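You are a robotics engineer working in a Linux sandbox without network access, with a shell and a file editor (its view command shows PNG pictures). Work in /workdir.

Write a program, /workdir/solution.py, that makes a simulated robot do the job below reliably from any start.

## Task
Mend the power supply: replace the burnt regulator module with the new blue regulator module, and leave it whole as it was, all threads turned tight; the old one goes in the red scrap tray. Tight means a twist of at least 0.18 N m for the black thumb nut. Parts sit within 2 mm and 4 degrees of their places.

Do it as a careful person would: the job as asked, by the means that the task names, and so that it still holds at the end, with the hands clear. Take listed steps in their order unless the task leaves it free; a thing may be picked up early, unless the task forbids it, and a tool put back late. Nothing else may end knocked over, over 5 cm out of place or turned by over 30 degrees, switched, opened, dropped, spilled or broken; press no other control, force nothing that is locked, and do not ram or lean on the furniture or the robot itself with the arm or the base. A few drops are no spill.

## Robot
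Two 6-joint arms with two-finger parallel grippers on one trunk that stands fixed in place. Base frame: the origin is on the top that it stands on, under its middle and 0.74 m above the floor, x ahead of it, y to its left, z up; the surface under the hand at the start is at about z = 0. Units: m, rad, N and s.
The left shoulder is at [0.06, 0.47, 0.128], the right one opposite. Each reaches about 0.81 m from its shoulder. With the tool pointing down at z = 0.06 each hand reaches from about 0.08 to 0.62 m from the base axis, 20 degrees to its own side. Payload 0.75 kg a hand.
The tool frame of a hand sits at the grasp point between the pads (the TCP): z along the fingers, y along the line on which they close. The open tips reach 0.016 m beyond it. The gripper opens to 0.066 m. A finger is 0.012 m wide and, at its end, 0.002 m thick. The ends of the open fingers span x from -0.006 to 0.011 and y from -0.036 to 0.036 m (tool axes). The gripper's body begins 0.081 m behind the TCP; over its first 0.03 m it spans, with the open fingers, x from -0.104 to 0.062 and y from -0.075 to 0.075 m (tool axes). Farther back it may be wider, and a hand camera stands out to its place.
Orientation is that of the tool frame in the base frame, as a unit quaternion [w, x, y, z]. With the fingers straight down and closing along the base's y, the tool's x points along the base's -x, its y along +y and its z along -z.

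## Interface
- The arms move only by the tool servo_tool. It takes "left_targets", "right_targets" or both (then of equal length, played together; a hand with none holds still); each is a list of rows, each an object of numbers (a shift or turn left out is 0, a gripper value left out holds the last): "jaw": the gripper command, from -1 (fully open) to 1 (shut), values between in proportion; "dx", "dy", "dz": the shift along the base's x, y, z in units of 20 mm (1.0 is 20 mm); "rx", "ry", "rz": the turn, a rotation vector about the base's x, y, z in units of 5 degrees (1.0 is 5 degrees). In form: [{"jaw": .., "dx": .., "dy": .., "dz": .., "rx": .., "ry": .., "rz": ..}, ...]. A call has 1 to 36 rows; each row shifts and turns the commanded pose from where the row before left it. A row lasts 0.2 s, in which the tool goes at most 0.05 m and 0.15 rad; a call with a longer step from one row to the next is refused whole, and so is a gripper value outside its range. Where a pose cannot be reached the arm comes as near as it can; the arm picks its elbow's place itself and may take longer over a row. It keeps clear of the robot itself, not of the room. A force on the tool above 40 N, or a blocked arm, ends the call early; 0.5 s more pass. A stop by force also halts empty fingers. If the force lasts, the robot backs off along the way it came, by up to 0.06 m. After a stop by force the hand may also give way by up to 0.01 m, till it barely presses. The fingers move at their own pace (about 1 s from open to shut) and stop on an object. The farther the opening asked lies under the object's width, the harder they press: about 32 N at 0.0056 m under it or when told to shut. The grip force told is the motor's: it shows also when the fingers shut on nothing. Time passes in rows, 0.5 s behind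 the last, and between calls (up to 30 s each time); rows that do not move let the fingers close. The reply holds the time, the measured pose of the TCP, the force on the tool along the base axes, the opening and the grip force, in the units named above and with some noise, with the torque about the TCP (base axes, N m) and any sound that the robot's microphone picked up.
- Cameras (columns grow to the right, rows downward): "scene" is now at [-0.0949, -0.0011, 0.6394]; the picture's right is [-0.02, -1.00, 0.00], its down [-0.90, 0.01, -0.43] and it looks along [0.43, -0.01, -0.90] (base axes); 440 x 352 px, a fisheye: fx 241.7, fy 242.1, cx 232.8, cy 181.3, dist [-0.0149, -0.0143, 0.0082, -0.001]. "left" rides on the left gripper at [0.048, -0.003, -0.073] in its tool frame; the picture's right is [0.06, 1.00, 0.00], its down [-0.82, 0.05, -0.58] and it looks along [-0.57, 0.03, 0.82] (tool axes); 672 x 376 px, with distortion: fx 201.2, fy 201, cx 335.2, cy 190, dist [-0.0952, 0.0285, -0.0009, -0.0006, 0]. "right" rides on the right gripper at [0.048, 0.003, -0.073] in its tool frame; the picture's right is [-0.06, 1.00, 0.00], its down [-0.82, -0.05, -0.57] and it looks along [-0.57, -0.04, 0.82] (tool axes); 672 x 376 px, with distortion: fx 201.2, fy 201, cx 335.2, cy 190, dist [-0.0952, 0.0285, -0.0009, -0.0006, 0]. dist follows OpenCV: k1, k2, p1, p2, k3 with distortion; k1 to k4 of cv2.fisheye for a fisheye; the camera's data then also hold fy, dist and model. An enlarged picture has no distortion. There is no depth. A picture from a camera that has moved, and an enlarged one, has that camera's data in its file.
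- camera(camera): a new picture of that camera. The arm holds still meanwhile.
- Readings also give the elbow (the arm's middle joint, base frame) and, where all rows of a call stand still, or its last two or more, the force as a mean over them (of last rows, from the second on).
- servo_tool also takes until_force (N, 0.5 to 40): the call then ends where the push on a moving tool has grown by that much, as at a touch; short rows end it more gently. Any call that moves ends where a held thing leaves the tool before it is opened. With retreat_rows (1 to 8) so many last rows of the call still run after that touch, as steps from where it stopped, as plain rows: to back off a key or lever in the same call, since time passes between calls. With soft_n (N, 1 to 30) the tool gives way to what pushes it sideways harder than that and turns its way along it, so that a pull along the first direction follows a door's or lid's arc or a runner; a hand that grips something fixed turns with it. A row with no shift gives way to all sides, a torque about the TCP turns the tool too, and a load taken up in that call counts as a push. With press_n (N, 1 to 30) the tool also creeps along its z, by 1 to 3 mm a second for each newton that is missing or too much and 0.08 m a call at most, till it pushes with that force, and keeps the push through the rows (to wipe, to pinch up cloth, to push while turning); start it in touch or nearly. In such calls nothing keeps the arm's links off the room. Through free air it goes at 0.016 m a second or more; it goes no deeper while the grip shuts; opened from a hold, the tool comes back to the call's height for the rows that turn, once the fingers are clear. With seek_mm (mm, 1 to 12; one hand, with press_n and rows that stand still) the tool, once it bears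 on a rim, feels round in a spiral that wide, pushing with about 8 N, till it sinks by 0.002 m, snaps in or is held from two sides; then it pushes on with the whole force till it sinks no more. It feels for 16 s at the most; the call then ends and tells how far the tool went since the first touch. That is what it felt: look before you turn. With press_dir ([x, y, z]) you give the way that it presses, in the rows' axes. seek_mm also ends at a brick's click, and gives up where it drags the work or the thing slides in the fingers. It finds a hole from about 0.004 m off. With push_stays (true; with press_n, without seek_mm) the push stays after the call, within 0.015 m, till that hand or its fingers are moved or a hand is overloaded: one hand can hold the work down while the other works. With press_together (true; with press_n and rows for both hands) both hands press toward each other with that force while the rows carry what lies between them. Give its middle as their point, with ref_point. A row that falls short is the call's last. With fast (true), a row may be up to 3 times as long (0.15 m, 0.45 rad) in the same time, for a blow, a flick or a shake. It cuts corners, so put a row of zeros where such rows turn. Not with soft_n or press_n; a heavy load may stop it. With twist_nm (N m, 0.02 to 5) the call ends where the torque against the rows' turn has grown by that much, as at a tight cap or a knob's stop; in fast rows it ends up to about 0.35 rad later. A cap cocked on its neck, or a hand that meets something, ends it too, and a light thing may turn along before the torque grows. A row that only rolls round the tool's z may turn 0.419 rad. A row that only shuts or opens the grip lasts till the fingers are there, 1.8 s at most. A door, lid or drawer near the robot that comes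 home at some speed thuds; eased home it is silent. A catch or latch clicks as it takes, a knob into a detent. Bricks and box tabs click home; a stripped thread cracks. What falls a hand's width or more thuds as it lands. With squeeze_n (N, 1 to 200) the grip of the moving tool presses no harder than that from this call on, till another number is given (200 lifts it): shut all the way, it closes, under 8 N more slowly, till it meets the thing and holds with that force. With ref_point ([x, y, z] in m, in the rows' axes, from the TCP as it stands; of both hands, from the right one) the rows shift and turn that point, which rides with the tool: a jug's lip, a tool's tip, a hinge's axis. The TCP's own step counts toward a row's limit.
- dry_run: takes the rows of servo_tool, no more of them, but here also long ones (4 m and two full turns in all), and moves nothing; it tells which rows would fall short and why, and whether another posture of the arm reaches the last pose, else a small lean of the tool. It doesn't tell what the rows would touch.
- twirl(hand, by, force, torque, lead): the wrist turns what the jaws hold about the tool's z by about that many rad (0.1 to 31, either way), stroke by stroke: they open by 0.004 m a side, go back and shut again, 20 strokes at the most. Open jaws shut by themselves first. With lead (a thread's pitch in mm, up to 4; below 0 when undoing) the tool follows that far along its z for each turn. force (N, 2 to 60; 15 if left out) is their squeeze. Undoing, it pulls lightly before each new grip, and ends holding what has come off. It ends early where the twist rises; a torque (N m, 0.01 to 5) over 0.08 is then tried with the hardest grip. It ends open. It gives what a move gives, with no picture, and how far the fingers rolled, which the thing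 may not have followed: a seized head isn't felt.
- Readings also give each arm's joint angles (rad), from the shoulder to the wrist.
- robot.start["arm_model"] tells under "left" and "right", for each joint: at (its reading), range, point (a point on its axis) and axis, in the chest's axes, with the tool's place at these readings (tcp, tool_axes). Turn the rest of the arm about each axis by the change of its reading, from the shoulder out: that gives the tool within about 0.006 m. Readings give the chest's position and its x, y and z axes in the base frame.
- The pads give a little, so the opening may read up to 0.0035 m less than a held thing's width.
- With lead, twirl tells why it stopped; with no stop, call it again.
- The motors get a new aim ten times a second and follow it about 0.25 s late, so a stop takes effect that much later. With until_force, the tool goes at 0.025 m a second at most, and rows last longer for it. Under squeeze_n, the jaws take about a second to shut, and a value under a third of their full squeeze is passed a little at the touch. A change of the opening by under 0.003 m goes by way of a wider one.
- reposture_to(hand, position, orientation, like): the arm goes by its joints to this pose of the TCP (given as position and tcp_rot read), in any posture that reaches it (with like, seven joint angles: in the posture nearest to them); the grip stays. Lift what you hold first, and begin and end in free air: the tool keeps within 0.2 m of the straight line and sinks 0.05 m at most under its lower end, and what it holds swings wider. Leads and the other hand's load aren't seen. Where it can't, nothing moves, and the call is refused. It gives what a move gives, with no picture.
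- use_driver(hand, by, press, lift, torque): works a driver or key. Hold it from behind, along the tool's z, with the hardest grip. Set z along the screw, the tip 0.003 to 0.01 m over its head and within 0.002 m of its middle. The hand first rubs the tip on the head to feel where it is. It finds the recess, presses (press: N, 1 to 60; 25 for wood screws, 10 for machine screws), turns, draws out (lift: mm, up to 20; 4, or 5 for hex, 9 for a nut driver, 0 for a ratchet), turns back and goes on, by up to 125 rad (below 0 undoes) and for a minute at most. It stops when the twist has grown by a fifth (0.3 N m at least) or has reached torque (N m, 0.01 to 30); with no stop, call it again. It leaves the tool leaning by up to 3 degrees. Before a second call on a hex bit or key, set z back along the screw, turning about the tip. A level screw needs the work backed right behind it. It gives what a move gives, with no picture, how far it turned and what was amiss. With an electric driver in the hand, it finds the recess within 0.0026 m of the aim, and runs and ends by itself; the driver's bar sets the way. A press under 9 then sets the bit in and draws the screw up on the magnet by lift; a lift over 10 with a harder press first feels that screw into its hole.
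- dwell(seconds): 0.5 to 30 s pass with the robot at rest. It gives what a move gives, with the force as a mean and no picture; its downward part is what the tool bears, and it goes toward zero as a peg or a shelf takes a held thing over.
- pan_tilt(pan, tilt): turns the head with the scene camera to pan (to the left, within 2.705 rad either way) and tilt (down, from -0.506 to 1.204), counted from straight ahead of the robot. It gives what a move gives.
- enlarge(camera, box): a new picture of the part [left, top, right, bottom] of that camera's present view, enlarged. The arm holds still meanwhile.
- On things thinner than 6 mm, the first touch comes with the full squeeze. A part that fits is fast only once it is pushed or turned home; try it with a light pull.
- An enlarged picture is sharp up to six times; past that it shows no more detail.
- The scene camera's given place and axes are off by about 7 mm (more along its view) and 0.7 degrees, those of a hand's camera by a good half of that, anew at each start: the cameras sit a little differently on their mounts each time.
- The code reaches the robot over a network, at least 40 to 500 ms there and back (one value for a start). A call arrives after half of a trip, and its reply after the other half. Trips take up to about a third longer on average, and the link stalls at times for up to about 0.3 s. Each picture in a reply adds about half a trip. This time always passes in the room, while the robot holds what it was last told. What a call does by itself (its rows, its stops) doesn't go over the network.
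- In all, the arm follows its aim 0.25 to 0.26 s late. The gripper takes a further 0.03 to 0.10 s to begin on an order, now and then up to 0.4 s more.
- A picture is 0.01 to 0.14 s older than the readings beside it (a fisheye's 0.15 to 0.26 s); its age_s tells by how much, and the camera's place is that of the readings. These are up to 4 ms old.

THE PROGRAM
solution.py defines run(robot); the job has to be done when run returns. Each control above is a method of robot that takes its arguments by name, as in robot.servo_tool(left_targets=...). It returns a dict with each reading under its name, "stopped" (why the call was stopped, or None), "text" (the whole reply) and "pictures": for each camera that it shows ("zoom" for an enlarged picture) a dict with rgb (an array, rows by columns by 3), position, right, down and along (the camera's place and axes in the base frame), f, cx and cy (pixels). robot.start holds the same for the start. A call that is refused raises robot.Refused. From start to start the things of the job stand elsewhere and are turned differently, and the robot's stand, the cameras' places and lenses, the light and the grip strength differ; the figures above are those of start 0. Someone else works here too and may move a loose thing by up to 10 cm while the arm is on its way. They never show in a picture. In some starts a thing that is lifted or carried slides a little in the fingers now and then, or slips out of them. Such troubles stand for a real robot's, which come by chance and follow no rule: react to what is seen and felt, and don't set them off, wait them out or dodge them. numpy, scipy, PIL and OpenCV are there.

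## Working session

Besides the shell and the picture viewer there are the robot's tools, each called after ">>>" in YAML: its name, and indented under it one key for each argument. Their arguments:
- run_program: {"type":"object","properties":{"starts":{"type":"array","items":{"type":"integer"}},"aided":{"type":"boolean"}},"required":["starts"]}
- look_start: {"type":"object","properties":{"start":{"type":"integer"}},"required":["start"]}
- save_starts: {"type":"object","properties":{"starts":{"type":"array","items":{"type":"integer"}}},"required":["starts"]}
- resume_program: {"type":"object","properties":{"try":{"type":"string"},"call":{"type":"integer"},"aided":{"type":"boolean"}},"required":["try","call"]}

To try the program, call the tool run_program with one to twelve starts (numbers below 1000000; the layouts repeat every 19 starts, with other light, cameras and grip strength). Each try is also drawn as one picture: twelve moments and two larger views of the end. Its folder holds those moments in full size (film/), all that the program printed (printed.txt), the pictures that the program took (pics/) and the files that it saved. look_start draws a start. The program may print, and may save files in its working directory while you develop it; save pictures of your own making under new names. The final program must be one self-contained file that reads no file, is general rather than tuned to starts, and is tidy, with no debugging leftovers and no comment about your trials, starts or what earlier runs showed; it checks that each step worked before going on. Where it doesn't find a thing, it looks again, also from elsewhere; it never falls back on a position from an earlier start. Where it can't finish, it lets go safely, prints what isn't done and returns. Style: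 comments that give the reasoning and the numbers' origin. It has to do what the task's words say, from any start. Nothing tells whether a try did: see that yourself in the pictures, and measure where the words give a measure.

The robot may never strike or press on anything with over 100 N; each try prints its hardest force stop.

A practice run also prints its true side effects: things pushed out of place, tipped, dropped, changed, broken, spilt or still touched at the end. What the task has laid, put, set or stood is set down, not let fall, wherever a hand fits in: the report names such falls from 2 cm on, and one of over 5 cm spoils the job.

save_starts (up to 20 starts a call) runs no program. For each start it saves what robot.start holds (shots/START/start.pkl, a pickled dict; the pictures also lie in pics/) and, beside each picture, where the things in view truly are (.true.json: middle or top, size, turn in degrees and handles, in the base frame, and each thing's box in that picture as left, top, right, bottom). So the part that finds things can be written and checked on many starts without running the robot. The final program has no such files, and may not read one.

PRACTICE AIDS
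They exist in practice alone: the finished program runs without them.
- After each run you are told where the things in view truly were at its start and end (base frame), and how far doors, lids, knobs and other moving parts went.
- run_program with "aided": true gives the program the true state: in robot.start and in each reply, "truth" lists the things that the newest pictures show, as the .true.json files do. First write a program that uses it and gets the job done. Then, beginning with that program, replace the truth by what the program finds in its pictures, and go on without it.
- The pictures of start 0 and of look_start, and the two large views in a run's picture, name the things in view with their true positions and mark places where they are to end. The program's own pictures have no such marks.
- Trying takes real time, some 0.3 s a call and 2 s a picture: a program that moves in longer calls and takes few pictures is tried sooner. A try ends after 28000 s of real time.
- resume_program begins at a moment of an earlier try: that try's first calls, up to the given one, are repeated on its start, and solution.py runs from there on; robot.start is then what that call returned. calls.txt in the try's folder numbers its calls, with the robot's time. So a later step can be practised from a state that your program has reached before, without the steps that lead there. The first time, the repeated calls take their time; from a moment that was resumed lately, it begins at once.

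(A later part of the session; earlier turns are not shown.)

```bash
cd /workdir && cat src/e_bench.py; sed -n 1,260p src/f_hand.py
```

```text
# ---------------------------------------------------------------- the bench

def bare_mat(view, doubt):
    """The pixels that show bare mat, at least doubt (an angle) away from anything else."""
    brightness, blueness, greenness = np.moveaxis(view.beside_mat(), 2, 0)
    # Shadows keep the mat's hue within these bounds, and darken it by up to a half.
    mat = (np.abs(blueness) < 0.12) & (np.abs(greenness) < 0.04) & (brightness > -0.9)
    mat = cv2.morphologyEx(mat.astype(np.uint8), cv2.MORPH_OPEN, np.ones((5, 5), np.uint8))
    size = 2 * round(doubt * view.f) + 1
    return cv2.erode(mat, cv2.getStructuringElement(cv2.MORPH_ELLIPSE, (size, size))) > 0


class Bench:
    """How high the things on the bench may reach, cell by cell.

    Wherever a camera sees bare mat, all the air along its ray is free. What no ray has
    cleared counts as solid.
    """

    CELL = 4 * MM
    CORNER = np.array([-0.2, -0.28, 0])
    SHAPE = (220, 215, 75)

    def __init__(self, views):
        cells = np.moveaxis(np.indices(self.SHAPE[:2]), 0, 2) * self.CELL + self.CORNER[:2]
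        heights = np.full(self.SHAPE[:2], np.inf)
        masks = [bare_mat(view, (0.9 if view.tool is None else 0.3) * DEG) for view in views]
        for level in np.arange(0, 0.1, self.CELL):
            for view, mask in zip(views, masks):
                rest = np.nonzero(np.isinf(heights))
                pixels = view.project(np.insert(cells[rest], 2, level, 1))
                column, row = np.clip(pixels, 0, np.array(mask.shape[::-1]) - 1).round().astype(int).T
                heights[rest] = np.where(mask[row, column] & view.shows(pixels), level, np.inf)
        # The cards in their rack stand 0.09 m high; only the leaflets, which lean back at about
        # 60 degrees, rise above that.
        inland = cv2.distanceTransform((heights > 0).astype(np.uint8), cv2.DIST_L2, 5) * self.CELL
        heights = np.minimum(heights, np.clip(1.9 * inland, 0.09, 0.27))
        self.heights = cv2.morphologyEx(heights.astype(np.float32), cv2.MORPH_CLOSE, np.ones((2, 2), np.uint8))
        self.heights[norm(cells) < 0.05] = 1  # the head's mast

    def footprint(self, points, margin=0.0):
        mask = np.zeros(self.SHAPE[:2], np.uint8)
        cells = ((points - self.CORNER)[:, 1::-1] / self.CELL).round().astype(np.int32)
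        cv2.fillConvexPoly(mask, cv2.convexHull(cells), 1)
        return cv2.dilate(mask, np.ones((2 * round(margin / self.CELL) + 1,) * 2, np.uint8)) > 0

    def forget(self, thing):
        """Take a thing that has been recognised off the map: its own shape is known better."""
        self.heights[self.footprint(place(thing.pose, thing.solid.corners), 8 * MM)] = 0


class Space:
    """The distance (up to 4 cm) from any point to the bench's map and some things on it."""

    def __init__(self, bench, things):
        heights = bench.heights.copy()
        for thing in things:
            for bottom, top, _ in thing.solid.parts:
                corners = place(thing.pose, np.vstack([bottom, top]))
                heights = np.maximum(heights, bench.footprint(corners) * corners[:, 2].max())
        level = np.array([cv2.distanceTransform((heights <= (k + 0.25) * Bench.CELL).astype(np.uint8), cv2.DIST_L2, 5)
                          for k in range(Bench.SHAPE[2])])
        self.level = level[0] * Bench.CELL
        level = np.minimum(level, 10) ** 2
        self.field = level.copy()
        for k in range(1, 10):
            np.minimum(self.field[k:], level[:-k] + k * k, out=self.field[k:])

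    @staticmethod
    def cells(points):
        return np.clip(((points - Bench.CORNER) / Bench.CELL).round().astype(int), 0, np.array(Bench.SHAPE) - 1).T

    def clearance(self, points):
        x, y, z = self.cells(points)
        return np.sqrt(self.field[z, x, y].min()) * Bench.CELL

    def room(self, points):
        """The distance on the mat from each point to the nearest thing."""
        x, y, _ = self.cells(points)
        return self.level[x, y]


def block(low, high, spacing=13 * MM):
    """Points on the surface of a box."""
    axes = [np.linspace(a, b, int((b - a) / spacing) + 2) for a, b in zip(low, high)]
    points = np.array(list(itertools.product(*axes)))
    return points[(np.isclose(points, low) | np.isclose(points, high)).any(1)]


def hull(solid):
    return block(solid.corners.min(0), solid.corners.max(0))


def near_box(solid, points, margin):
    """Whether any point, given in a solid's frame, comes within a margin of the box round it."""
    return ((points > solid.corners.min(0) - margin) & (points < solid.corners.max(0) + margin)).all(1).any()


# The gripper's body in the tool frame: rail, camera, bracket and motor (mm).
HAND_BODY = np.vstack([block(np.array(low) * MM, np.array(high) * MM) for low, high in (
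    ((-28, -75, -98), (28, 75, -62)), ((28, -12, -90), (62, 12, -62)),
    ((-104, -25, -135), (-25, 25, -84)), ((-35, -35, -235), (35, 35, -95)))])


def hand_points(opening):
    fingers = [finger_corners(opening, side).reshape(3, 4, 3) for side in (-1, 1)]
    along = [np.linspace(finger[k], finger[k + 1], 6).reshape(-1, 3) for finger in fingers for k in (0, 1)]
    return np.vstack([HAND_BODY, *along])


# ---------------------------------------------------------------- finding, taking and setting down

# The middle of the pads' contact, in the tool frame: the fingertips lie 3.5 mm off the tool's axis.
PAD = np.array([3.5, 0, 10]) * MM
SLACK = 14 * MM  # how much wider than a thing the fingers open for it
BACK = 35 * MM  # from this far back the camera sees a thing between the fingers
# The arm stays within the width of its own foot, since a wall may stand beside that.
ELBOW_LIMIT, HAND_LIMIT = 0.495, 0.535


class Grip:
    """A way to hold a thing: the tool's pose in the thing's frame, and the width between the pads."""

    def __init__(self, point, closing, pointing, width, squeeze=200, pad=PAD):
        closing, pointing = unit(np.array(closing, float)), unit(np.array(pointing, float))
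        self.pose = frame(np.array(point) * MM, np.c_[np.cross(closing, pointing), closing, pointing]) @ shift(*-pad)
        self.width, self.squeeze, self.opening = width * MM, squeeze, width * MM + SLACK


def best_of(fits):
    return max(filter(None, fits), key=lambda fit: fit.score, default=None)


class Worker:
    """The left arm at the bench: it finds things, moves clear of them, takes them and sets them down."""

    def __init__(self, robot, things):
        self.robot, self.things = robot, things
        self.arm = Arm(robot, "left")
        self.shoulder = self.arm.chain.points[1]
        self.middle = standing(0.3, 0.2, self.outward(np.array([0.3, 0.2])), 0.22) @ DOWN
        self.head_lens = robot.start["pictures"]["scene"]
        self.bench, self.head, self.views = None, None, []
        self.held = self.grip = self.in_hand = None

    # ---- moving clear of things

    def space(self, *leaving):
        return Space(self.bench, [thing for thing in self.things
                                  if thing.pose is not None and thing not in (*leaving, self.held)])

    def outward(self, point):
        """The direction from the shoulder to a point, as an angle."""
        return np.arctan2(*(point[:2] - self.shoulder[:2])[::-1])

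    def upright(self, point, roll=0.0):
        """The tool pointing down at a point, its last joint turned by an angle about the tool's z."""
        return frame(point) @ spin(z=self.outward(point)) @ DOWN @ spin(z=roll + self.arm.zero[5] * self.arm.roll_sign)

    def body(self, opening):
        """Points all over the hand and what it holds, in the tool frame."""
        if self.held:
            return np.vstack([hand_points(self.arm.opening), place(self.in_hand, hull(self.held.solid))])
        return hand_points(opening)

    def clearance(self, space, joints, points, strictness=20):
        """How far some points of the tool frame, and the forearm, keep from everything.

        Each millimetre beyond the sideways limits costs as many as the strictness says.
        """
        pose, links, _ = self.arm.chain.links(joints)
        points = place(pose, points)
        # With the elbow folded, the robot's guard keeps the hand 0.11 m from the middle of its column and upper arm.
        own = np.vstack([links[0], np.linspace(links[1], links[2], 6)])
        spare = norm(points[:, None] - own).min() - 0.1 if joints[2] > 2.3 else 1.0
        points = np.vstack([points, np.linspace(links[2], links[4], 8) - (0, 0, 0.04)])
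        beyond = max(links[2, 1] - ELBOW_LIMIT, points[:, 1].max() - HAND_LIMIT)
        # The mat's height is known well, so 3 mm above it are as good as 8 mm beside a thing.
        return min(spare, space.clearance(points), points[:, 2].min() + 5 * MM, 0.022 - strictness * beyond)

    def room_for(self, space, pose, opening, back=BACK):
        """The hand's clearance at a pose and on the way in along its fingers; below 0 if out of reach."""
        points, least = hand_points(opening), np.inf
        if space.clearance(place(pose, points)) == 0:
            return 0.0
        for distance in (0, back):
            joints = self.arm.posture(pose @ shift(z=-distance))
            least = min(least, -1.0 if joints is None else self.clearance(space, joints, points))
            if least <= 0:
                break
        return least

    def raised(self, pose, height):
        """The posture above a pose, drawn in or out a little where the arm's reach needs it."""
        way = self.outward(pose[:3, 3])
        for slide in (0, -0.03, 0.03, -0.06, 0.06, -0.1, 0.1, 0.15):
            above = shift(slide * np.cos(way), slide * np.sin(way), max(0, height - pose[2, 3])) @ pose
            joints = self.arm.posture(above)
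            if joints is not None and self.arm.chain.links(joints)[1][2, 1] < ELBOW_LIMIT:
                return above
        raise Trouble("no posture above a pose")

    def travel(self, goal):
        """Go to a pose in free air by the lowest clear way: up, across and down."""
        arm, space = self.arm, self.space()
        points = self.body(arm.opening)
        if arm.posture(goal) is None:
            raise Trouble("a pose is out of reach")
        ends = [self.clearance(space, joints, points, 1) for joints in (arm.joints, arm.posture(goal))]
        ways = []
        for via, height in itertools.product(([], [arm.posture(self.middle)]), (0, 0.06, 0.09, 0.12, 0.15, 0.18, 0.21, 0.25)):
            try:
                up = arm.line(self.raised(arm.pose, height))
                across = up[-1:]
                for joints in (*via, arm.posture(self.raised(goal, height))):
                    across += arm.swing(joints, across[-1])
                down = arm.line(goal, start=across[-1])
            except Trouble:
                continue
            # Swings are quick and loose, so they need more room than the straight moves at the ends.
            needs = (min(0.01, ends[0] - 2 * MM), 0.022, min(0.01, ends[1] - 2 * MM))
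            spare = min(self.clearance(space, joints, points, 1) - need
                        for path, need in zip((up, across, down), needs) for joints in path)
            ways.append((spare, up + across + down))
            if spare >= 0:
                break
        spare, path = max(ways, key=lambda way: way[0], default=(-1, None))
        log('travel', len(ways), len(path or ()), round(spare / MM))  #D
        if spare < -0.01:
            raise Trouble("no clear way for the hand")
        self.go(path)

    def swing_to(self, goal):
        """Swing to a pose high above the things, for which no map is needed; False if out of reach."""
        joints = self.arm.posture(goal)
        if joints is None or self.arm.chain.links(joints)[1][2, 1] > ELBOW_LIMIT:
            return False
        self.go(self.arm.swing(joints))
        self.arm.play([STILL])
        return True

    def go(self, path, **options):
        stopped = self.arm.follow(path, **options)
        self.check_hold()
        if stopped:
            raise Trouble(f"the hand was stopped: {stopped}")

    def move(self, goal, stride=0.01, **options):
        self.go(self.arm.line(goal, stride), **options)

    def line_up(self, goal, way, distance, within=0.4 * MM):
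        """Stop a distance (m) short of a pose, exactly on the line that leads to it along a direction."""
        before = shift(*-distance * np.array(way)) @ goal
        self.move(before, 0.006)
        self.arm.trim(before, way, within)
        self.check_hold()

    # ---- finding

    def head_view(self, points=None):
        """A picture from the head: of the bench's left half, or enlarged round some points."""
        box = [80, 20, 380, 320]
        if points is not None:
            pixels = self.head.project(points) - self.head.centre
            radius = norm(pixels)[:, None]  # the lens is close to an equidistant fisheye
            lens = self.head_lens
            pixels = pixels / radius * lens["f"] * np.arctan(radius / self.head.f) + (lens["cx"], lens["cy"])
            size = lens["rgb"].shape[1::-1]
            box = [int(v) for v in (*np.maximum(pixels.min(0), 0), *np.minimum(pixels.max(0), size))]
        picture = self.robot.enlarge(camera="scene", box=box)["pictures"]["zoom"]
        return View(picture, camera_pose(picture))

    def open_wide(self):
        if not self.held and self.arm.opening < FULL_OPENING - 5 * MM:
            self.arm.jaws(FULL_OPENING)

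    def survey(self):
        """Map the bench anew, from the head and from stations spread over the hand's reach."""
        arm, views = self.arm, []
        if self.bench:
            self.travel(self.middle)
        self.open_wide()
        for x, y, lean, roll in ((0.3, 0.15, -0.25, 1.57), (0.26, 0, -0.25, 1.57), (0.12, 0.13, -0.25, 1.57),
                                 (0.12, 0.13, 0, 0), (0.26, 0, 0, 0), (0.38, 0.1, 0, 0), (0.38, 0.1, -0.5, 2.6),
                                 (0.36, 0.3, -0.5, 2.6), (0.36, 0.3, -0.25, 1.57), (0.34, 0.4, 0, 0)):
            station = standing(x, y, self.outward(np.array([x, y])), 0.22) @ spin(y=lean) @ DOWN @ spin(z=roll)
            if self.swing_to(shift(z=0.05 * bool(self.held)) @ station):
                views.append(arm.look())
        self.head = self.head_view()
        self.bench = Bench([self.head, *views])
        for thing in self.things:
            if thing.pose is not None and thing is not self.held:
                self.bench.forget(thing)
        self.views = views + [self.head_view(rectangle(x, x + 0.32, y, y + 0.32, 0))
                              for x in (-0.05, 0.2) for y in (-0.1, 0.17)]
        log('survey', len(views))  #D
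        dump('survey', head=vd(self.head), views=[vd(v) for v in self.views], heights=self.bench.heights.copy())  #D

    def vantages(self, point, distance):
        """Poses from which the camera has a clear look at a point, the nearest first."""
        arm, space, found = self.arm, self.space(), []
        points = self.body(FULL_OPENING)
        # The picture is free of the fingers 14 degrees off the tool's axis; a held cover leaves only its sides free.
        wide = self.held and self.held.solid is COVER
        asides, leans = ((-42 * DEG, 42 * DEG), (0, -0.2)) if wide else ((0,), (0, -0.35, 0.35, -0.7, 0.6))
        for farther in (1, 1.4):
            for aside, lean, roll in itertools.product(asides, leans, np.arange(-3, 4) * 0.8):
                ray = turn((aside, 0, 0)) @ turn((0, -14 * DEG, 0))[:, 2] * farther * distance / np.cos(aside)
                sight = arm.mount[:3, 3] + np.outer((0, 0.65, 1), ray)
                pose = spin(z=self.outward(point)) @ spin(y=lean) @ DOWN @ spin(z=roll)
                pose[:3, 3] = point - place(pose, sight[2])
                joints = arm.posture(pose)
                if joints is not None and self.clearance(space, joints, points) > 0.02:
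                    hidden = space.clearance(place(pose, sight[:2])) < 0.01
                    found.append((np.abs(joints - arm.joints).max() + 3 * abs(lean) + 3 * hidden + 5 * farther, pose))
            if len(found) > 3:
                break
        poses = []
        for _, pose in sorted(found, key=lambda pair: pair[0]):
            if all(norm(gap(pose, other)[3:]) > 1 for other in poses):
                poses.append(pose)
        return poses

    def neighbours(self, thing, pose):
        return [(other.solid, other.pose) for other in self.things if other is not thing and other.pose is not None
                and (other is self.held or norm(other.pose[:3, 3] - pose[:3, 3]) < other.radius + thing.radius + 0.02)]

    def look_at(self, thing, pose, margin=0.012):
        self.arm.play([STILL])
        view = self.arm.look(place(pose, thing.solid.corners), margin)
        self.check_hold()
        if self.held:
            self.held.pose = view.tool @ self.in_hand
        return view

    def measure(self, thing, view, guess, leeway=(0.02, 0.02, 0.5 * MM, 0.5 * DEG, 0.5 * DEG, 0.4), axes=np.eye(3)):
        """Fit a thing to a picture from a near guess; None unless the picture bears it out."""
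        others = self.neighbours(thing, guess)
        if thing.solid is COVER:
            fit = find_cover(view, guess, [pair for pair in others if pair[0] is not CHASSIS])
            log('  fit cover', fit and (fit.matched, fit.expected, mmdeg(gap(guess, fit.pose))))  #D
            sketch(view, thing, fit.pose if fit else guess, [], VENTS)  #D
            return fit
        fit = Fit([view], guess, lambda view, pose: thing.solid.edges(view, pose, others),
                  np.array([4, 2.5, 1.5, 0.8, 0.5]) * MM, leeway, axes)
        likeness = thing.likeness(view, fit.pose, others)
        log('  fit', thing.name, fit.matched, round(fit.share, 2), round(likeness, 2), mmdeg(gap(guess, fit.pose)))  #D
        sketch(view, thing, fit.pose, others)  #D
        fit.score = fit.share + likeness
        # True fits score 1.4 and more; other things taken for this one stay under 1.2.
        return fit if fit.matched > 25 and fit.share > 0.42 and fit.score > 1.2 else None

    def recognise(self, thing, view, guess):
        """The thing in a picture, at a guessed pose or within a few centimetres of it."""
        fits = [self.measure(thing, view, guess)]
        if not fits[0] or fits[0].share < 0.8:
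            fits += [self.measure(thing, view, thing.polish(view, pose))
                     for _, pose in thing.guesses(view, place(guess, thing.solid.middle), 0.03, 1)]
        return best_of(fits)

    def candidates(self, thing):
        """Where the survey's pictures suggest that a thing lies, the likeliest first."""
        found = []
        for view in self.views:
            ray = view.rays(np.array(view.rgb.shape[1::-1]) * (0.5, 0.5 if view.tool is None else 0.3))
            found += thing.guesses(view, view.eye - ray * view.eye[2] / ray[2], 0.17, 2)
        taken = [place(other.pose, other.solid.middle) for other in self.things
                 if other is not thing and other.solid is thing.solid and other.pose is not None]
```

```bash
cd /workdir && sed -n 261,450p src/f_hand.py; sed -n 1,200p src/g_job.py
```

```text
        for score, pose in sorted(found, key=lambda pair: -pair[0]):
            middle = place(pose, thing.solid.middle)
            if score > 0.3 and all(norm(middle - other) > 1.5 * thing.radius for other in taken):
                log('candidate', thing.name, round(score, 2), middle / MM)  #D
                taken.append(middle)
                yield pose

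    def inspect(self, thing, guess, looks):
        """Look at a place from up to so many sides, till the thing is recognised there."""
        for pose in self.vantages(place(guess, thing.solid.middle), 0.12 + 1.3 * thing.radius)[:looks]:
            self.travel(pose)
            self.open_wide()
            fit = self.recognise(thing, self.look_at(thing, guess, 0.02), guess)
            if fit:
                self.record(thing, fit.pose)
                return True
        return False

    def locate(self, thing):
        """Find a thing: where it last was, or else anywhere on the bench."""
        if thing.pose is not None and self.inspect(thing, thing.pose, 2):
            return
        for attempt in range(3):
            if thing.pose is not None or attempt or not self.views:
                print(f"looking for {thing.name} again")
                self.forget(thing)
                self.survey()
            if any(self.inspect(thing, guess, 2) for guess in itertools.islice(self.candidates(thing), 4)):
                return
        raise Trouble(f"{thing.name} cannot be found")

    def with_parts(self, thing):
        """A thing and all that moves with it."""
        return [part for part in self.things if part.mount is not None] if thing.mount is not None else [thing]

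    def forget(self, thing):
        for part in self.with_parts(thing):
            part.pose = None

    def record(self, thing, pose):
        """Note where a thing is."""
        if thing.symmetry == 2 and pose[:3, 0] @ thing.front < 0:
            pose = pose @ spin(z=np.pi)
        for part in self.with_parts(thing):
            part.pose = pose if part is thing else pose @ inverse(thing.mount) @ part.mount
            part.front = part.pose[:3, 0]
            self.bench.forget(part)
        check(self, thing)  #D

    def confirm(self, thing, within=6 * MM, margin=0.012):
        """Measure a thing anew from where the hand is now."""
        fit = self.measure(thing, self.look_at(thing, thing.pose, margin), thing.pose)
        if not fit or norm(gap(thing.pose, fit.pose)[:3]) > within:
            raise Trouble(f"{thing.name} is not where it was")
        self.record(thing, fit.pose)

    # ---- taking and setting down

    def best_grip(self, thing, grips, pose=None, space=None):
        """The first of some grips that has ample room, or the roomiest that will do; None if none does."""
        pose, space = thing.pose if pose is None else pose, space or self.space(thing)
        best, most = None, 5 * MM
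        for grip in grips:
            room = self.room_for(space, pose @ grip.pose, grip.opening)
            if room > most + (2 * MM if best else 0):
                best, most = grip, room
            if most > 0.012:
                break
        return best

    def reach_for(self, thing, grip, landmark=None):
        """Bring the open fingers round a thing, after a last look at it or at what it is mounted on."""
        self.arm.jaws(grip.opening)
        self.travel(thing.pose @ grip.pose @ shift(z=-BACK))
        self.confirm(landmark or thing)
        goal = thing.pose @ grip.pose
        self.line_up(goal, goal[:3, 2], 0.02)
        aim = goal
        for _ in range(3):  # friction in the shoulder may hold the hand up by a few millimetres
            self.move(aim, 0.005, free=False)
            short = gap(self.arm.pose, goal)[2]
            log('at', mmdeg(gap(goal, self.arm.pose)))  #D
            if abs(short) < 1.5 * MM:
                break
            aim = shift(z=np.clip(short, -3 * MM, 3 * MM)) @ aim
        if norm(gap(goal, self.arm.pose)[:3]) > 5 * MM:
            raise Trouble(f"the fingers did not get round {thing.name}")

    def grasp(self, thing, grip):
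        arm = self.arm
        arm.play(arm.relax())
        arm.jaws(0, squeeze_n=grip.squeeze)
        log('grasp', thing.name, arm.opening, arm.grip_force)  #D
        if abs(arm.opening + MM - grip.width) > 3 * MM:  # the pads give by about a millimetre
            arm.jaws(grip.opening)
            raise Trouble(f"the grip on {thing.name} failed")
        self.held, self.grip, self.in_hand = thing, grip, inverse(arm.pose) @ thing.pose
        self.empty_bias, self.views = arm.bias.copy(), []  # the survey's pictures are out of date now

    def take(self, thing, grip, height=0.025):
        self.reach_for(thing, grip)
        self.grasp(thing, grip)
        self.lift(height)

    def lift(self, height):
        self.held.mount = None
        self.move(shift(z=height) @ self.arm.pose, 0.005)

    def check_hold(self):
        """The fingers close on nothing when a thing has slipped out."""
        thing = self.held
        if thing and self.arm.opening < self.grip.width - 6 * MM:
            self.held, self.arm.bias = None, self.empty_bias
            if thing.mount is None:
                thing.pose = None
            raise Trouble(f"{thing.name} slipped out of the fingers")

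    def regard(self):
        """Measure how the held thing sits in the fingers now; it may have slid or swung between the pads."""
        thing, arm = self.held, self.arm
        view = self.look_at(thing, arm.pose @ self.in_hand, 8 * MM)

        def fit_from(x, z, swing):
            slide = shift(*PAD) @ shift(x * MM, 0, z * MM) @ spin(y=swing * DEG) @ shift(*-PAD)
            return self.measure(thing, view, view.tool @ slide @ self.in_hand,
                                (8 * MM, 2 * MM, 8 * MM, 3 * DEG, 10 * DEG, 3 * DEG), view.tool[:3, :3])

        fit = fit_from(0, 0, 0)
        if not fit or fit.share < 0.7 or norm(gap(thing.pose, fit.pose)[:3]) > 2.5 * MM:
            fit = best_of([fit] + [fit_from(*start) for start in itertools.product((0, -5, 5), (0, 6), (0, -12, 12))])
        if fit:
            thing.pose, self.in_hand = fit.pose, inverse(view.tool) @ fit.pose
            log('in hand', thing.name, six(self.in_hand @ self.grip.pose))  #D
            check(self, thing)  #D
        return fit

    def tool_for(self, pose):
        """The tool's pose that puts the held thing at a pose."""
        return pose @ inverse(self.in_hand)

    def set_down(self, pose):
        """Carry the held thing to a pose on the bench, press it lightly onto that and let go."""
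        self.travel(shift(z=0.025) @ self.tool_for(pose))
        self.regard()
        goal = self.tool_for(pose)
        self.line_up(goal, UPRIGHT, 0.01, 0.8 * MM)
        self.lower(goal)
        self.let_go(pose)

    def lower(self, goal):
        """Go down to a pose, leading the arm by up to 8 mm (about 8 N); returns the height left."""
        for lead in (2 * MM, 5 * MM, 8 * MM):
            self.move(shift(z=-lead) @ goal, 0.003, free=False)
            log('down', mmdeg(gap(goal, self.arm.pose)), self.arm.force)  #D
            if self.arm.pose[2, 3] < goal[2, 3] + 0.5 * MM:
                break
        return self.arm.pose[2, 3] - goal[2, 3]

    def insert(self, pose, height, push):
        """Put the held part into a close fit from a height (m) above, trying round about if it catches.

        push(goal) lowers the tool and tells whether the part went in.
        """
        for x, y in ((0, 0), (0, 0), (0, 1.2), (0, -1.2), (1.5, 0), (-1.5, 0)):
            self.move(shift(z=height) @ self.tool_for(pose), 0.006)
            slide = self.regard() and self.in_hand @ self.grip.pose
            if slide is None or norm(place(slide, PAD) - PAD) > 7 * MM or norm(turn_vector(slide)) > 12 * DEG:
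                raise Trouble(f"{self.held.name} sits badly in the fingers")
            goal = self.tool_for(pose @ shift(x * MM, y * MM))
            self.line_up(goal, UPRIGHT, height, 0.25 * MM)
            log('hover', mmdeg(gap(goal, self.arm.pose)))  #D
            if push(goal):
                return
            self.move(shift(z=height) @ self.arm.pose, 0.003, free=False)
        raise Trouble(f"{self.held.name} does not go into its place")

    def let_go(self, pose):
        arm, thing = self.arm, self.held
        self.held, thing.front = None, pose[:3, 0]
        self.record(thing, pose)
        arm.jaws(self.grip.opening)
        arm.bias = self.empty_bias
        self.move(arm.pose @ shift(z=-BACK), 0.006)

    def spots(self, space, radius, near):
        """Places on the bare mat with a radius of room, the best first: roomy and near a point."""
        grid = np.array(list(itertools.product(np.arange(-0.04, 0.5, 0.02), np.arange(-0.1, 0.5, 0.02), [0])))
        room, reach = space.room(grid), norm(grid[:, :2] - self.shoulder[:2])
        cost = 0.3 * norm(grid[:, :2] - near[:2]) - np.minimum(room, radius + 0.05) + 0.5 * np.abs(reach - 0.38)
        return [grid[k] for k in np.argsort(cost) if room[k] > radius and 0.22 < reach[k] < 0.53]


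# ---------------------------------------------------------------- the job

def grips_round(point, closing, zero, angles, width):
    """Grips along one line, pointing at angles (degrees) round it, with the camera on either side."""
    closing = np.array(closing, float)
    return [Grip(point, side * closing, turn(closing * angle * DEG) @ zero, width) for angle in angles for side in (1, -1)]


ALL_ROUND = np.arange(-180, 180, 7.5)
MODULE_GRIPS = (grips_round((-2, 0, 23), (0, 0, 1), (0, 1, 0), ALL_ROUND, 46)  # from the tab's end to the top
                + grips_round((0, 10.5, 30.5), (0, 0, 1), (0, -1, 0), np.arange(-55, 56, 5), 31)  # the heat sink alone
                + grips_round((0, 0, 30), (1, 0, 0), (0, 1, 0), ALL_ROUND, 38)  # across the board
                + grips_round((0, 5.1, 36), (0, 1, 0), (0, 0, -1), ALL_ROUND, 20.4))  # from the chip to the fins
# Between the transformer and the stud there is room only for fingers on the chip and the fins.
PULL_GRIPS = grips_round((0, 5.1, 35), (0, 1, 0), (0, 0, -1), (0, -15), 20.4)
# A module that lies on its side can be taken so at a slant, which the socket allows too.
# At 37 degrees the camera clears the mat by about 13 mm.
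PLUG_GRIP = Grip((0, 5.1, 37), (0, -1, 0), (np.sin(37 * DEG), 0, -np.cos(37 * DEG)), 20.4)
COVER_GRIPS = grips_round((0, 0, 87), (0, 1, 0), (0, 0, -1), (0, -15, 15, -30, 30), 14.4)
TRANSFORMER_GRIPS = grips_round((-23, 26, 44), (1, 0, 0), (0, 0, -1), (0,), 46.5)
# The nut lies on the tool's axis, the fingertips 4 mm above its underside.
NUT_GRIP = Grip((0, 0, 10.5), (0, 1, 0), (0, 0, -1), 24.4, 25, PAD * (0, 0, 1))
# To take a twist it must lie on the middle of the pads, or they roll off it.
WRENCH_GRIP = Grip((0, 0, 10.5), (0, 1, 0), (0, 0, -1), 24.4)
PLUG_HAND = hand_points(PLUG_GRIP.opening)
COVER_MARGINS, NUT_MARGINS = (0.022, 0.012), (0.035, 0.022)  # bare mat round a part laid aside: wished for, needed
STROKE = 2.85  # the last joint turns 3.05 rad either way
THREAD = 6 * MM  # how far a nut rises till it is free: about seven strokes
TIGHT = 0.3  # N m: well over the 0.18 asked for, and well under the 0.5 at which the fingers slip


def steep(grips, pose):
    """Those grips that come from at least 33 degrees above the bench, the steepest first."""
    slopes = [(pose @ grip.pose)[2, 2] for grip in grips]
    return [grips[k] for k in np.argsort(np.round(slopes, 2), kind="stable") if slopes[k] < -np.sin(33 * DEG)]


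class Job(Worker):

    def __init__(self, robot):
        self.chassis = Thing("the chassis", CHASSIS)
        self.cover = Thing("the cover", COVER, symmetry=2)
        self.tray = Thing("the scrap tray", TRAY, symmetry=2)
        self.new = Thing("the new module", NEW_MODULE, MODULE_DOWNS)
        self.old = Thing("the burnt module", OLD_MODULE, MODULE_DOWNS)
        self.nuts = [Thing("a thumb nut", NUT, symmetry=30) for _ in STUDS]
        super().__init__(robot, [self.chassis, self.cover, self.tray, self.new, self.old, *self.nuts])
        self.chassis.mount = self.cover.mount = np.eye(4)
        self.old.mount = SEAT
        for nut, stud in zip(self.nuts, STUDS):
            nut.mount = stud @ shift(z=COVER_TOP)
        self.home = self.seen = None  # where the supply is to end, and where it was last seen
        self.berths = []  # the poses on the mat that would do for the cover

    @property
    def supply(self):
        """The part by which the supply is recognised."""
        return self.chassis if self.cover.mount is None else self.cover

    def record(self, thing, pose):
        """A jump of the supply is someone else's doing, so it is not to be undone."""
        super().record(thing, pose)
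        if thing.mount is not None:
            now = self.chassis.pose
            if self.home is None or norm(gap(self.seen, now)[:2]) > 0.025:
                self.home = now if self.home is None else now @ inverse(self.seen) @ self.home
            self.seen = now

    # ---- getting ready

    def prepare(self):
        """The supply and the new module lie on the left, so the right arm is put aside."""
        right = Arm(self.robot, "right")
        right.anchor()
        right.follow(right.swing(right.posture(standing(0.28, -0.42, 0, 0.27) @ DOWN)))
        self.arm.anchor()
        supply = self.calibrate()
        self.survey()
        # Till the cover is off, the socket is taken to be at the far end.
        self.cover.front = supply[:3, 3] - self.shoulder
        self.record(self.cover, supply)
        self.locate(self.tray)
        self.locate(self.new)

    def spot_supply(self):
        """The supply's pose as the head sees it, with the hand out of its view."""
        self.swing_to(standing(0.32, 0.4, 0, 0.27) @ DOWN)
        for pan, tilt in ((0.35, 1.1), (0.5, 1.0)):
            self.arm.note(self.robot.pan_tilt(pan=pan, tilt=tilt))
            self.arm.play([STILL] * 2)
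            self.head = self.head_view()
            for _, guess in self.cover.guesses(self.head, np.array([0.28, 0.14]), 0.22, 5):
                fit = find_cover(self.head_view(place(guess, rectangle(-0.1, 0.1, -0.08, 0.08, COVER_TOP))), guess)
                if fit:
                    return standing(*fit.pose[:2, 3], heading(fit.pose))
        raise Trouble("the power supply cannot be found")

    def calibrate(self):
        """Find the errors of the arm's readings by looking at the cover's vents from many sides."""
        arm, supply = self.arm, self.spot_supply()
        arm.sightings, fingers = [], False
        for yaw, roll, lean in ((0, 0, -0.2), (0, 0.4, -0.2), (0, -0.4, -0.2), (0, 0, -0.6), (1.3, 0, -0.1), (-1.3, 0, -0.1),
                                (2.4, 0, -0.4), (0, 0, 0.15)):
            above = standing(*supply[:2, 3], self.outward(supply[:3, 3]), COVER_TOP)
            if not self.swing_to(above @ spin(roll, lean) @ spin(z=yaw) @ DOWN @ shift(0.005, 0, -0.1)):
                continue
            if not fingers:
                fingers = arm.sight_fingers()
                arm.calibrate()
            view = arm.look(place(supply, VENTS[:, :3]), 0.03 if len(arm.sightings) < 3 else 0.01)
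            fit = find_cover(view, supply)
            log('cal', fingers, fit and (fit.matched, fit.expected, mmdeg(gap(supply, fit.pose))))  #D
            if fit:
                arm.sight(fit, "supply")
                supply = arm.calibrate()["supply"]
        log('zero', arm.zero / DEG, 'mount', six(inverse(arm.told_mount) @ arm.mount), np.abs(arm.misfit).max())  #D
        if not fingers or len(arm.sightings) < 6 or np.abs(arm.misfit).max() > 7:
            raise Trouble("the hand's camera could not be calibrated")
        return supply

    # ---- putting the supply where the hand can work on it

    def workable(self, space, pose):
        """Whether the hand can get at both nuts and at the socket of a supply that stands at a pose."""
        tools = [self.upright(place(pose @ stud, (0, 0, 0.13)), roll) for stud in STUDS for roll in (-2.5, -1, 1, 2.5)]
        return (all(self.room_for(space, tool, NUT_GRIP.opening, 0) > 0.02 for tool in tools) and
                all(self.room_for(space, pose @ spin(z=off) @ SEAT @ PLUG_GRIP.pose, PLUG_GRIP.opening) > 0.011
                    for off in (-4 * DEG, 4 * DEG)))

    def can_slide(self, space, end):
        """Whether the supply meets nothing on its way to a pose."""
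        rooms = [space.room(place(between(self.chassis.pose, end, part), hull(CHASSIS))).min() for part in np.linspace(0, 1, 9)]
        return min(rooms) >= min(0.012, rooms[0])

    def align_supply(self):
        """Draw the supply nearer or turn it, as little as will do."""
        for _ in range(4):
            self.locate(self.supply)
            space, start = self.space(*self.with_parts(self.chassis)), self.chassis.pose
            if self.workable(space, start):
                if self.cover.mount is not None:
                    space = self.space(self.new)
                    self.berths = list(self.poses_aside(self.cover, self.handle_grip(), 0.015, space))
                return
            moves = itertools.product(np.arange(0, 0.13, 0.015), (0, -0.8, 0.8), np.arange(-180, 180, 6) * DEG)
            for distance, way, angle in sorted(moves, key=lambda move: move[0] + 0.1 * abs(move[2]) + MM * abs(move[1])):
                step = turn((0, 0, self.outward(start[:3, 3]) + way)) @ (-distance, 0, 0)
                # The supply slides only roughly to its aim, so that lies a little farther on.
                aim = shift(*step + 5 * MM * unit(step)) @ start @ spin(z=angle + 4 * DEG * np.sign(angle))
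                if (self.workable(space, shift(*step) @ start @ spin(z=angle)) and self.workable(space, aim)
                        and self.can_slide(space, aim)):
                    self.slide_supply(aim)
                    break
            else:
                break
        raise Trouble("the supply cannot be brought within the hand's reach")

    def slide_supply(self, end):
        """Slide the supply on the mat, by its handle or, when it is open, by its transformer."""
        supply, start = self.supply, self.chassis.pose
        space = self.space(*self.with_parts(supply))
        grips = COVER_GRIPS[:2] if supply is self.cover else TRANSFORMER_GRIPS
        for part, grip in itertools.product((1, 0.5, 0.25), self.nearest_first(grips, start)):
            poses = [between(start, end, part * k / 4) for k in range(5)]
            if all(self.room_for(space, pose @ grip.pose, grip.opening) > 0.01 for pose in poses):
                break
        else:
            raise Trouble("the supply cannot be taken hold of")
        log('slide', mmdeg(gap(start, end)), part)  #D
        self.reach_for(supply, grip)
        self.grasp(supply, grip)
        lead = np.zeros(6)  # how far the soft arm must be ahead of the supply to move it
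        for _ in range(12):
            self.regard()
            left = gap(supply.pose, poses[-1])
            log('sliding', mmdeg(left), mmdeg(lead), self.arm.force, self.arm.opening)  #D
            if norm(left[:2]) < 4 * MM and abs(left[5]) < 3 * DEG:
                break
            step = 0.8 * left / max(1, norm(left[:2]) / 0.015, abs(left[5]) / (12 * DEG))
            tool = self.arm.pose
            aim = shift(*lead[:2] + step[:2], 4 * MM) @ frame(tool[:3, 3], turn((0, 0, step[5])) @ tool[:3, :3])
            aim[2, 3] = (start @ grip.pose)[2, 3] + 4 * MM  # a light pull upwards eases the friction
            self.move(aim, 0.003, free=False)
            lead = np.clip(gap(self.arm.pose, aim), -0.015, 0.015)
        reached = standing(*supply.pose[:2, 3], heading(supply.pose))
        self.move(reached @ grip.pose, 0.003, free=False)
        self.seen = reached
        self.let_go(reached)

    def restore_supply(self):
        """Put the supply back where it stood, unless it is nearly there."""
        for _ in range(4):
            self.locate(self.cover)
            now = self.chassis.pose
            home = self.home if self.home[:3, 0] @ now[:3, 0] > 0 else self.home @ spin(z=np.pi)
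            left = gap(now, home)
            log('from home', mmdeg(left))  #D
            if norm(left[:2]) < 0.02 and abs(left[5]) < 15 * DEG:
```

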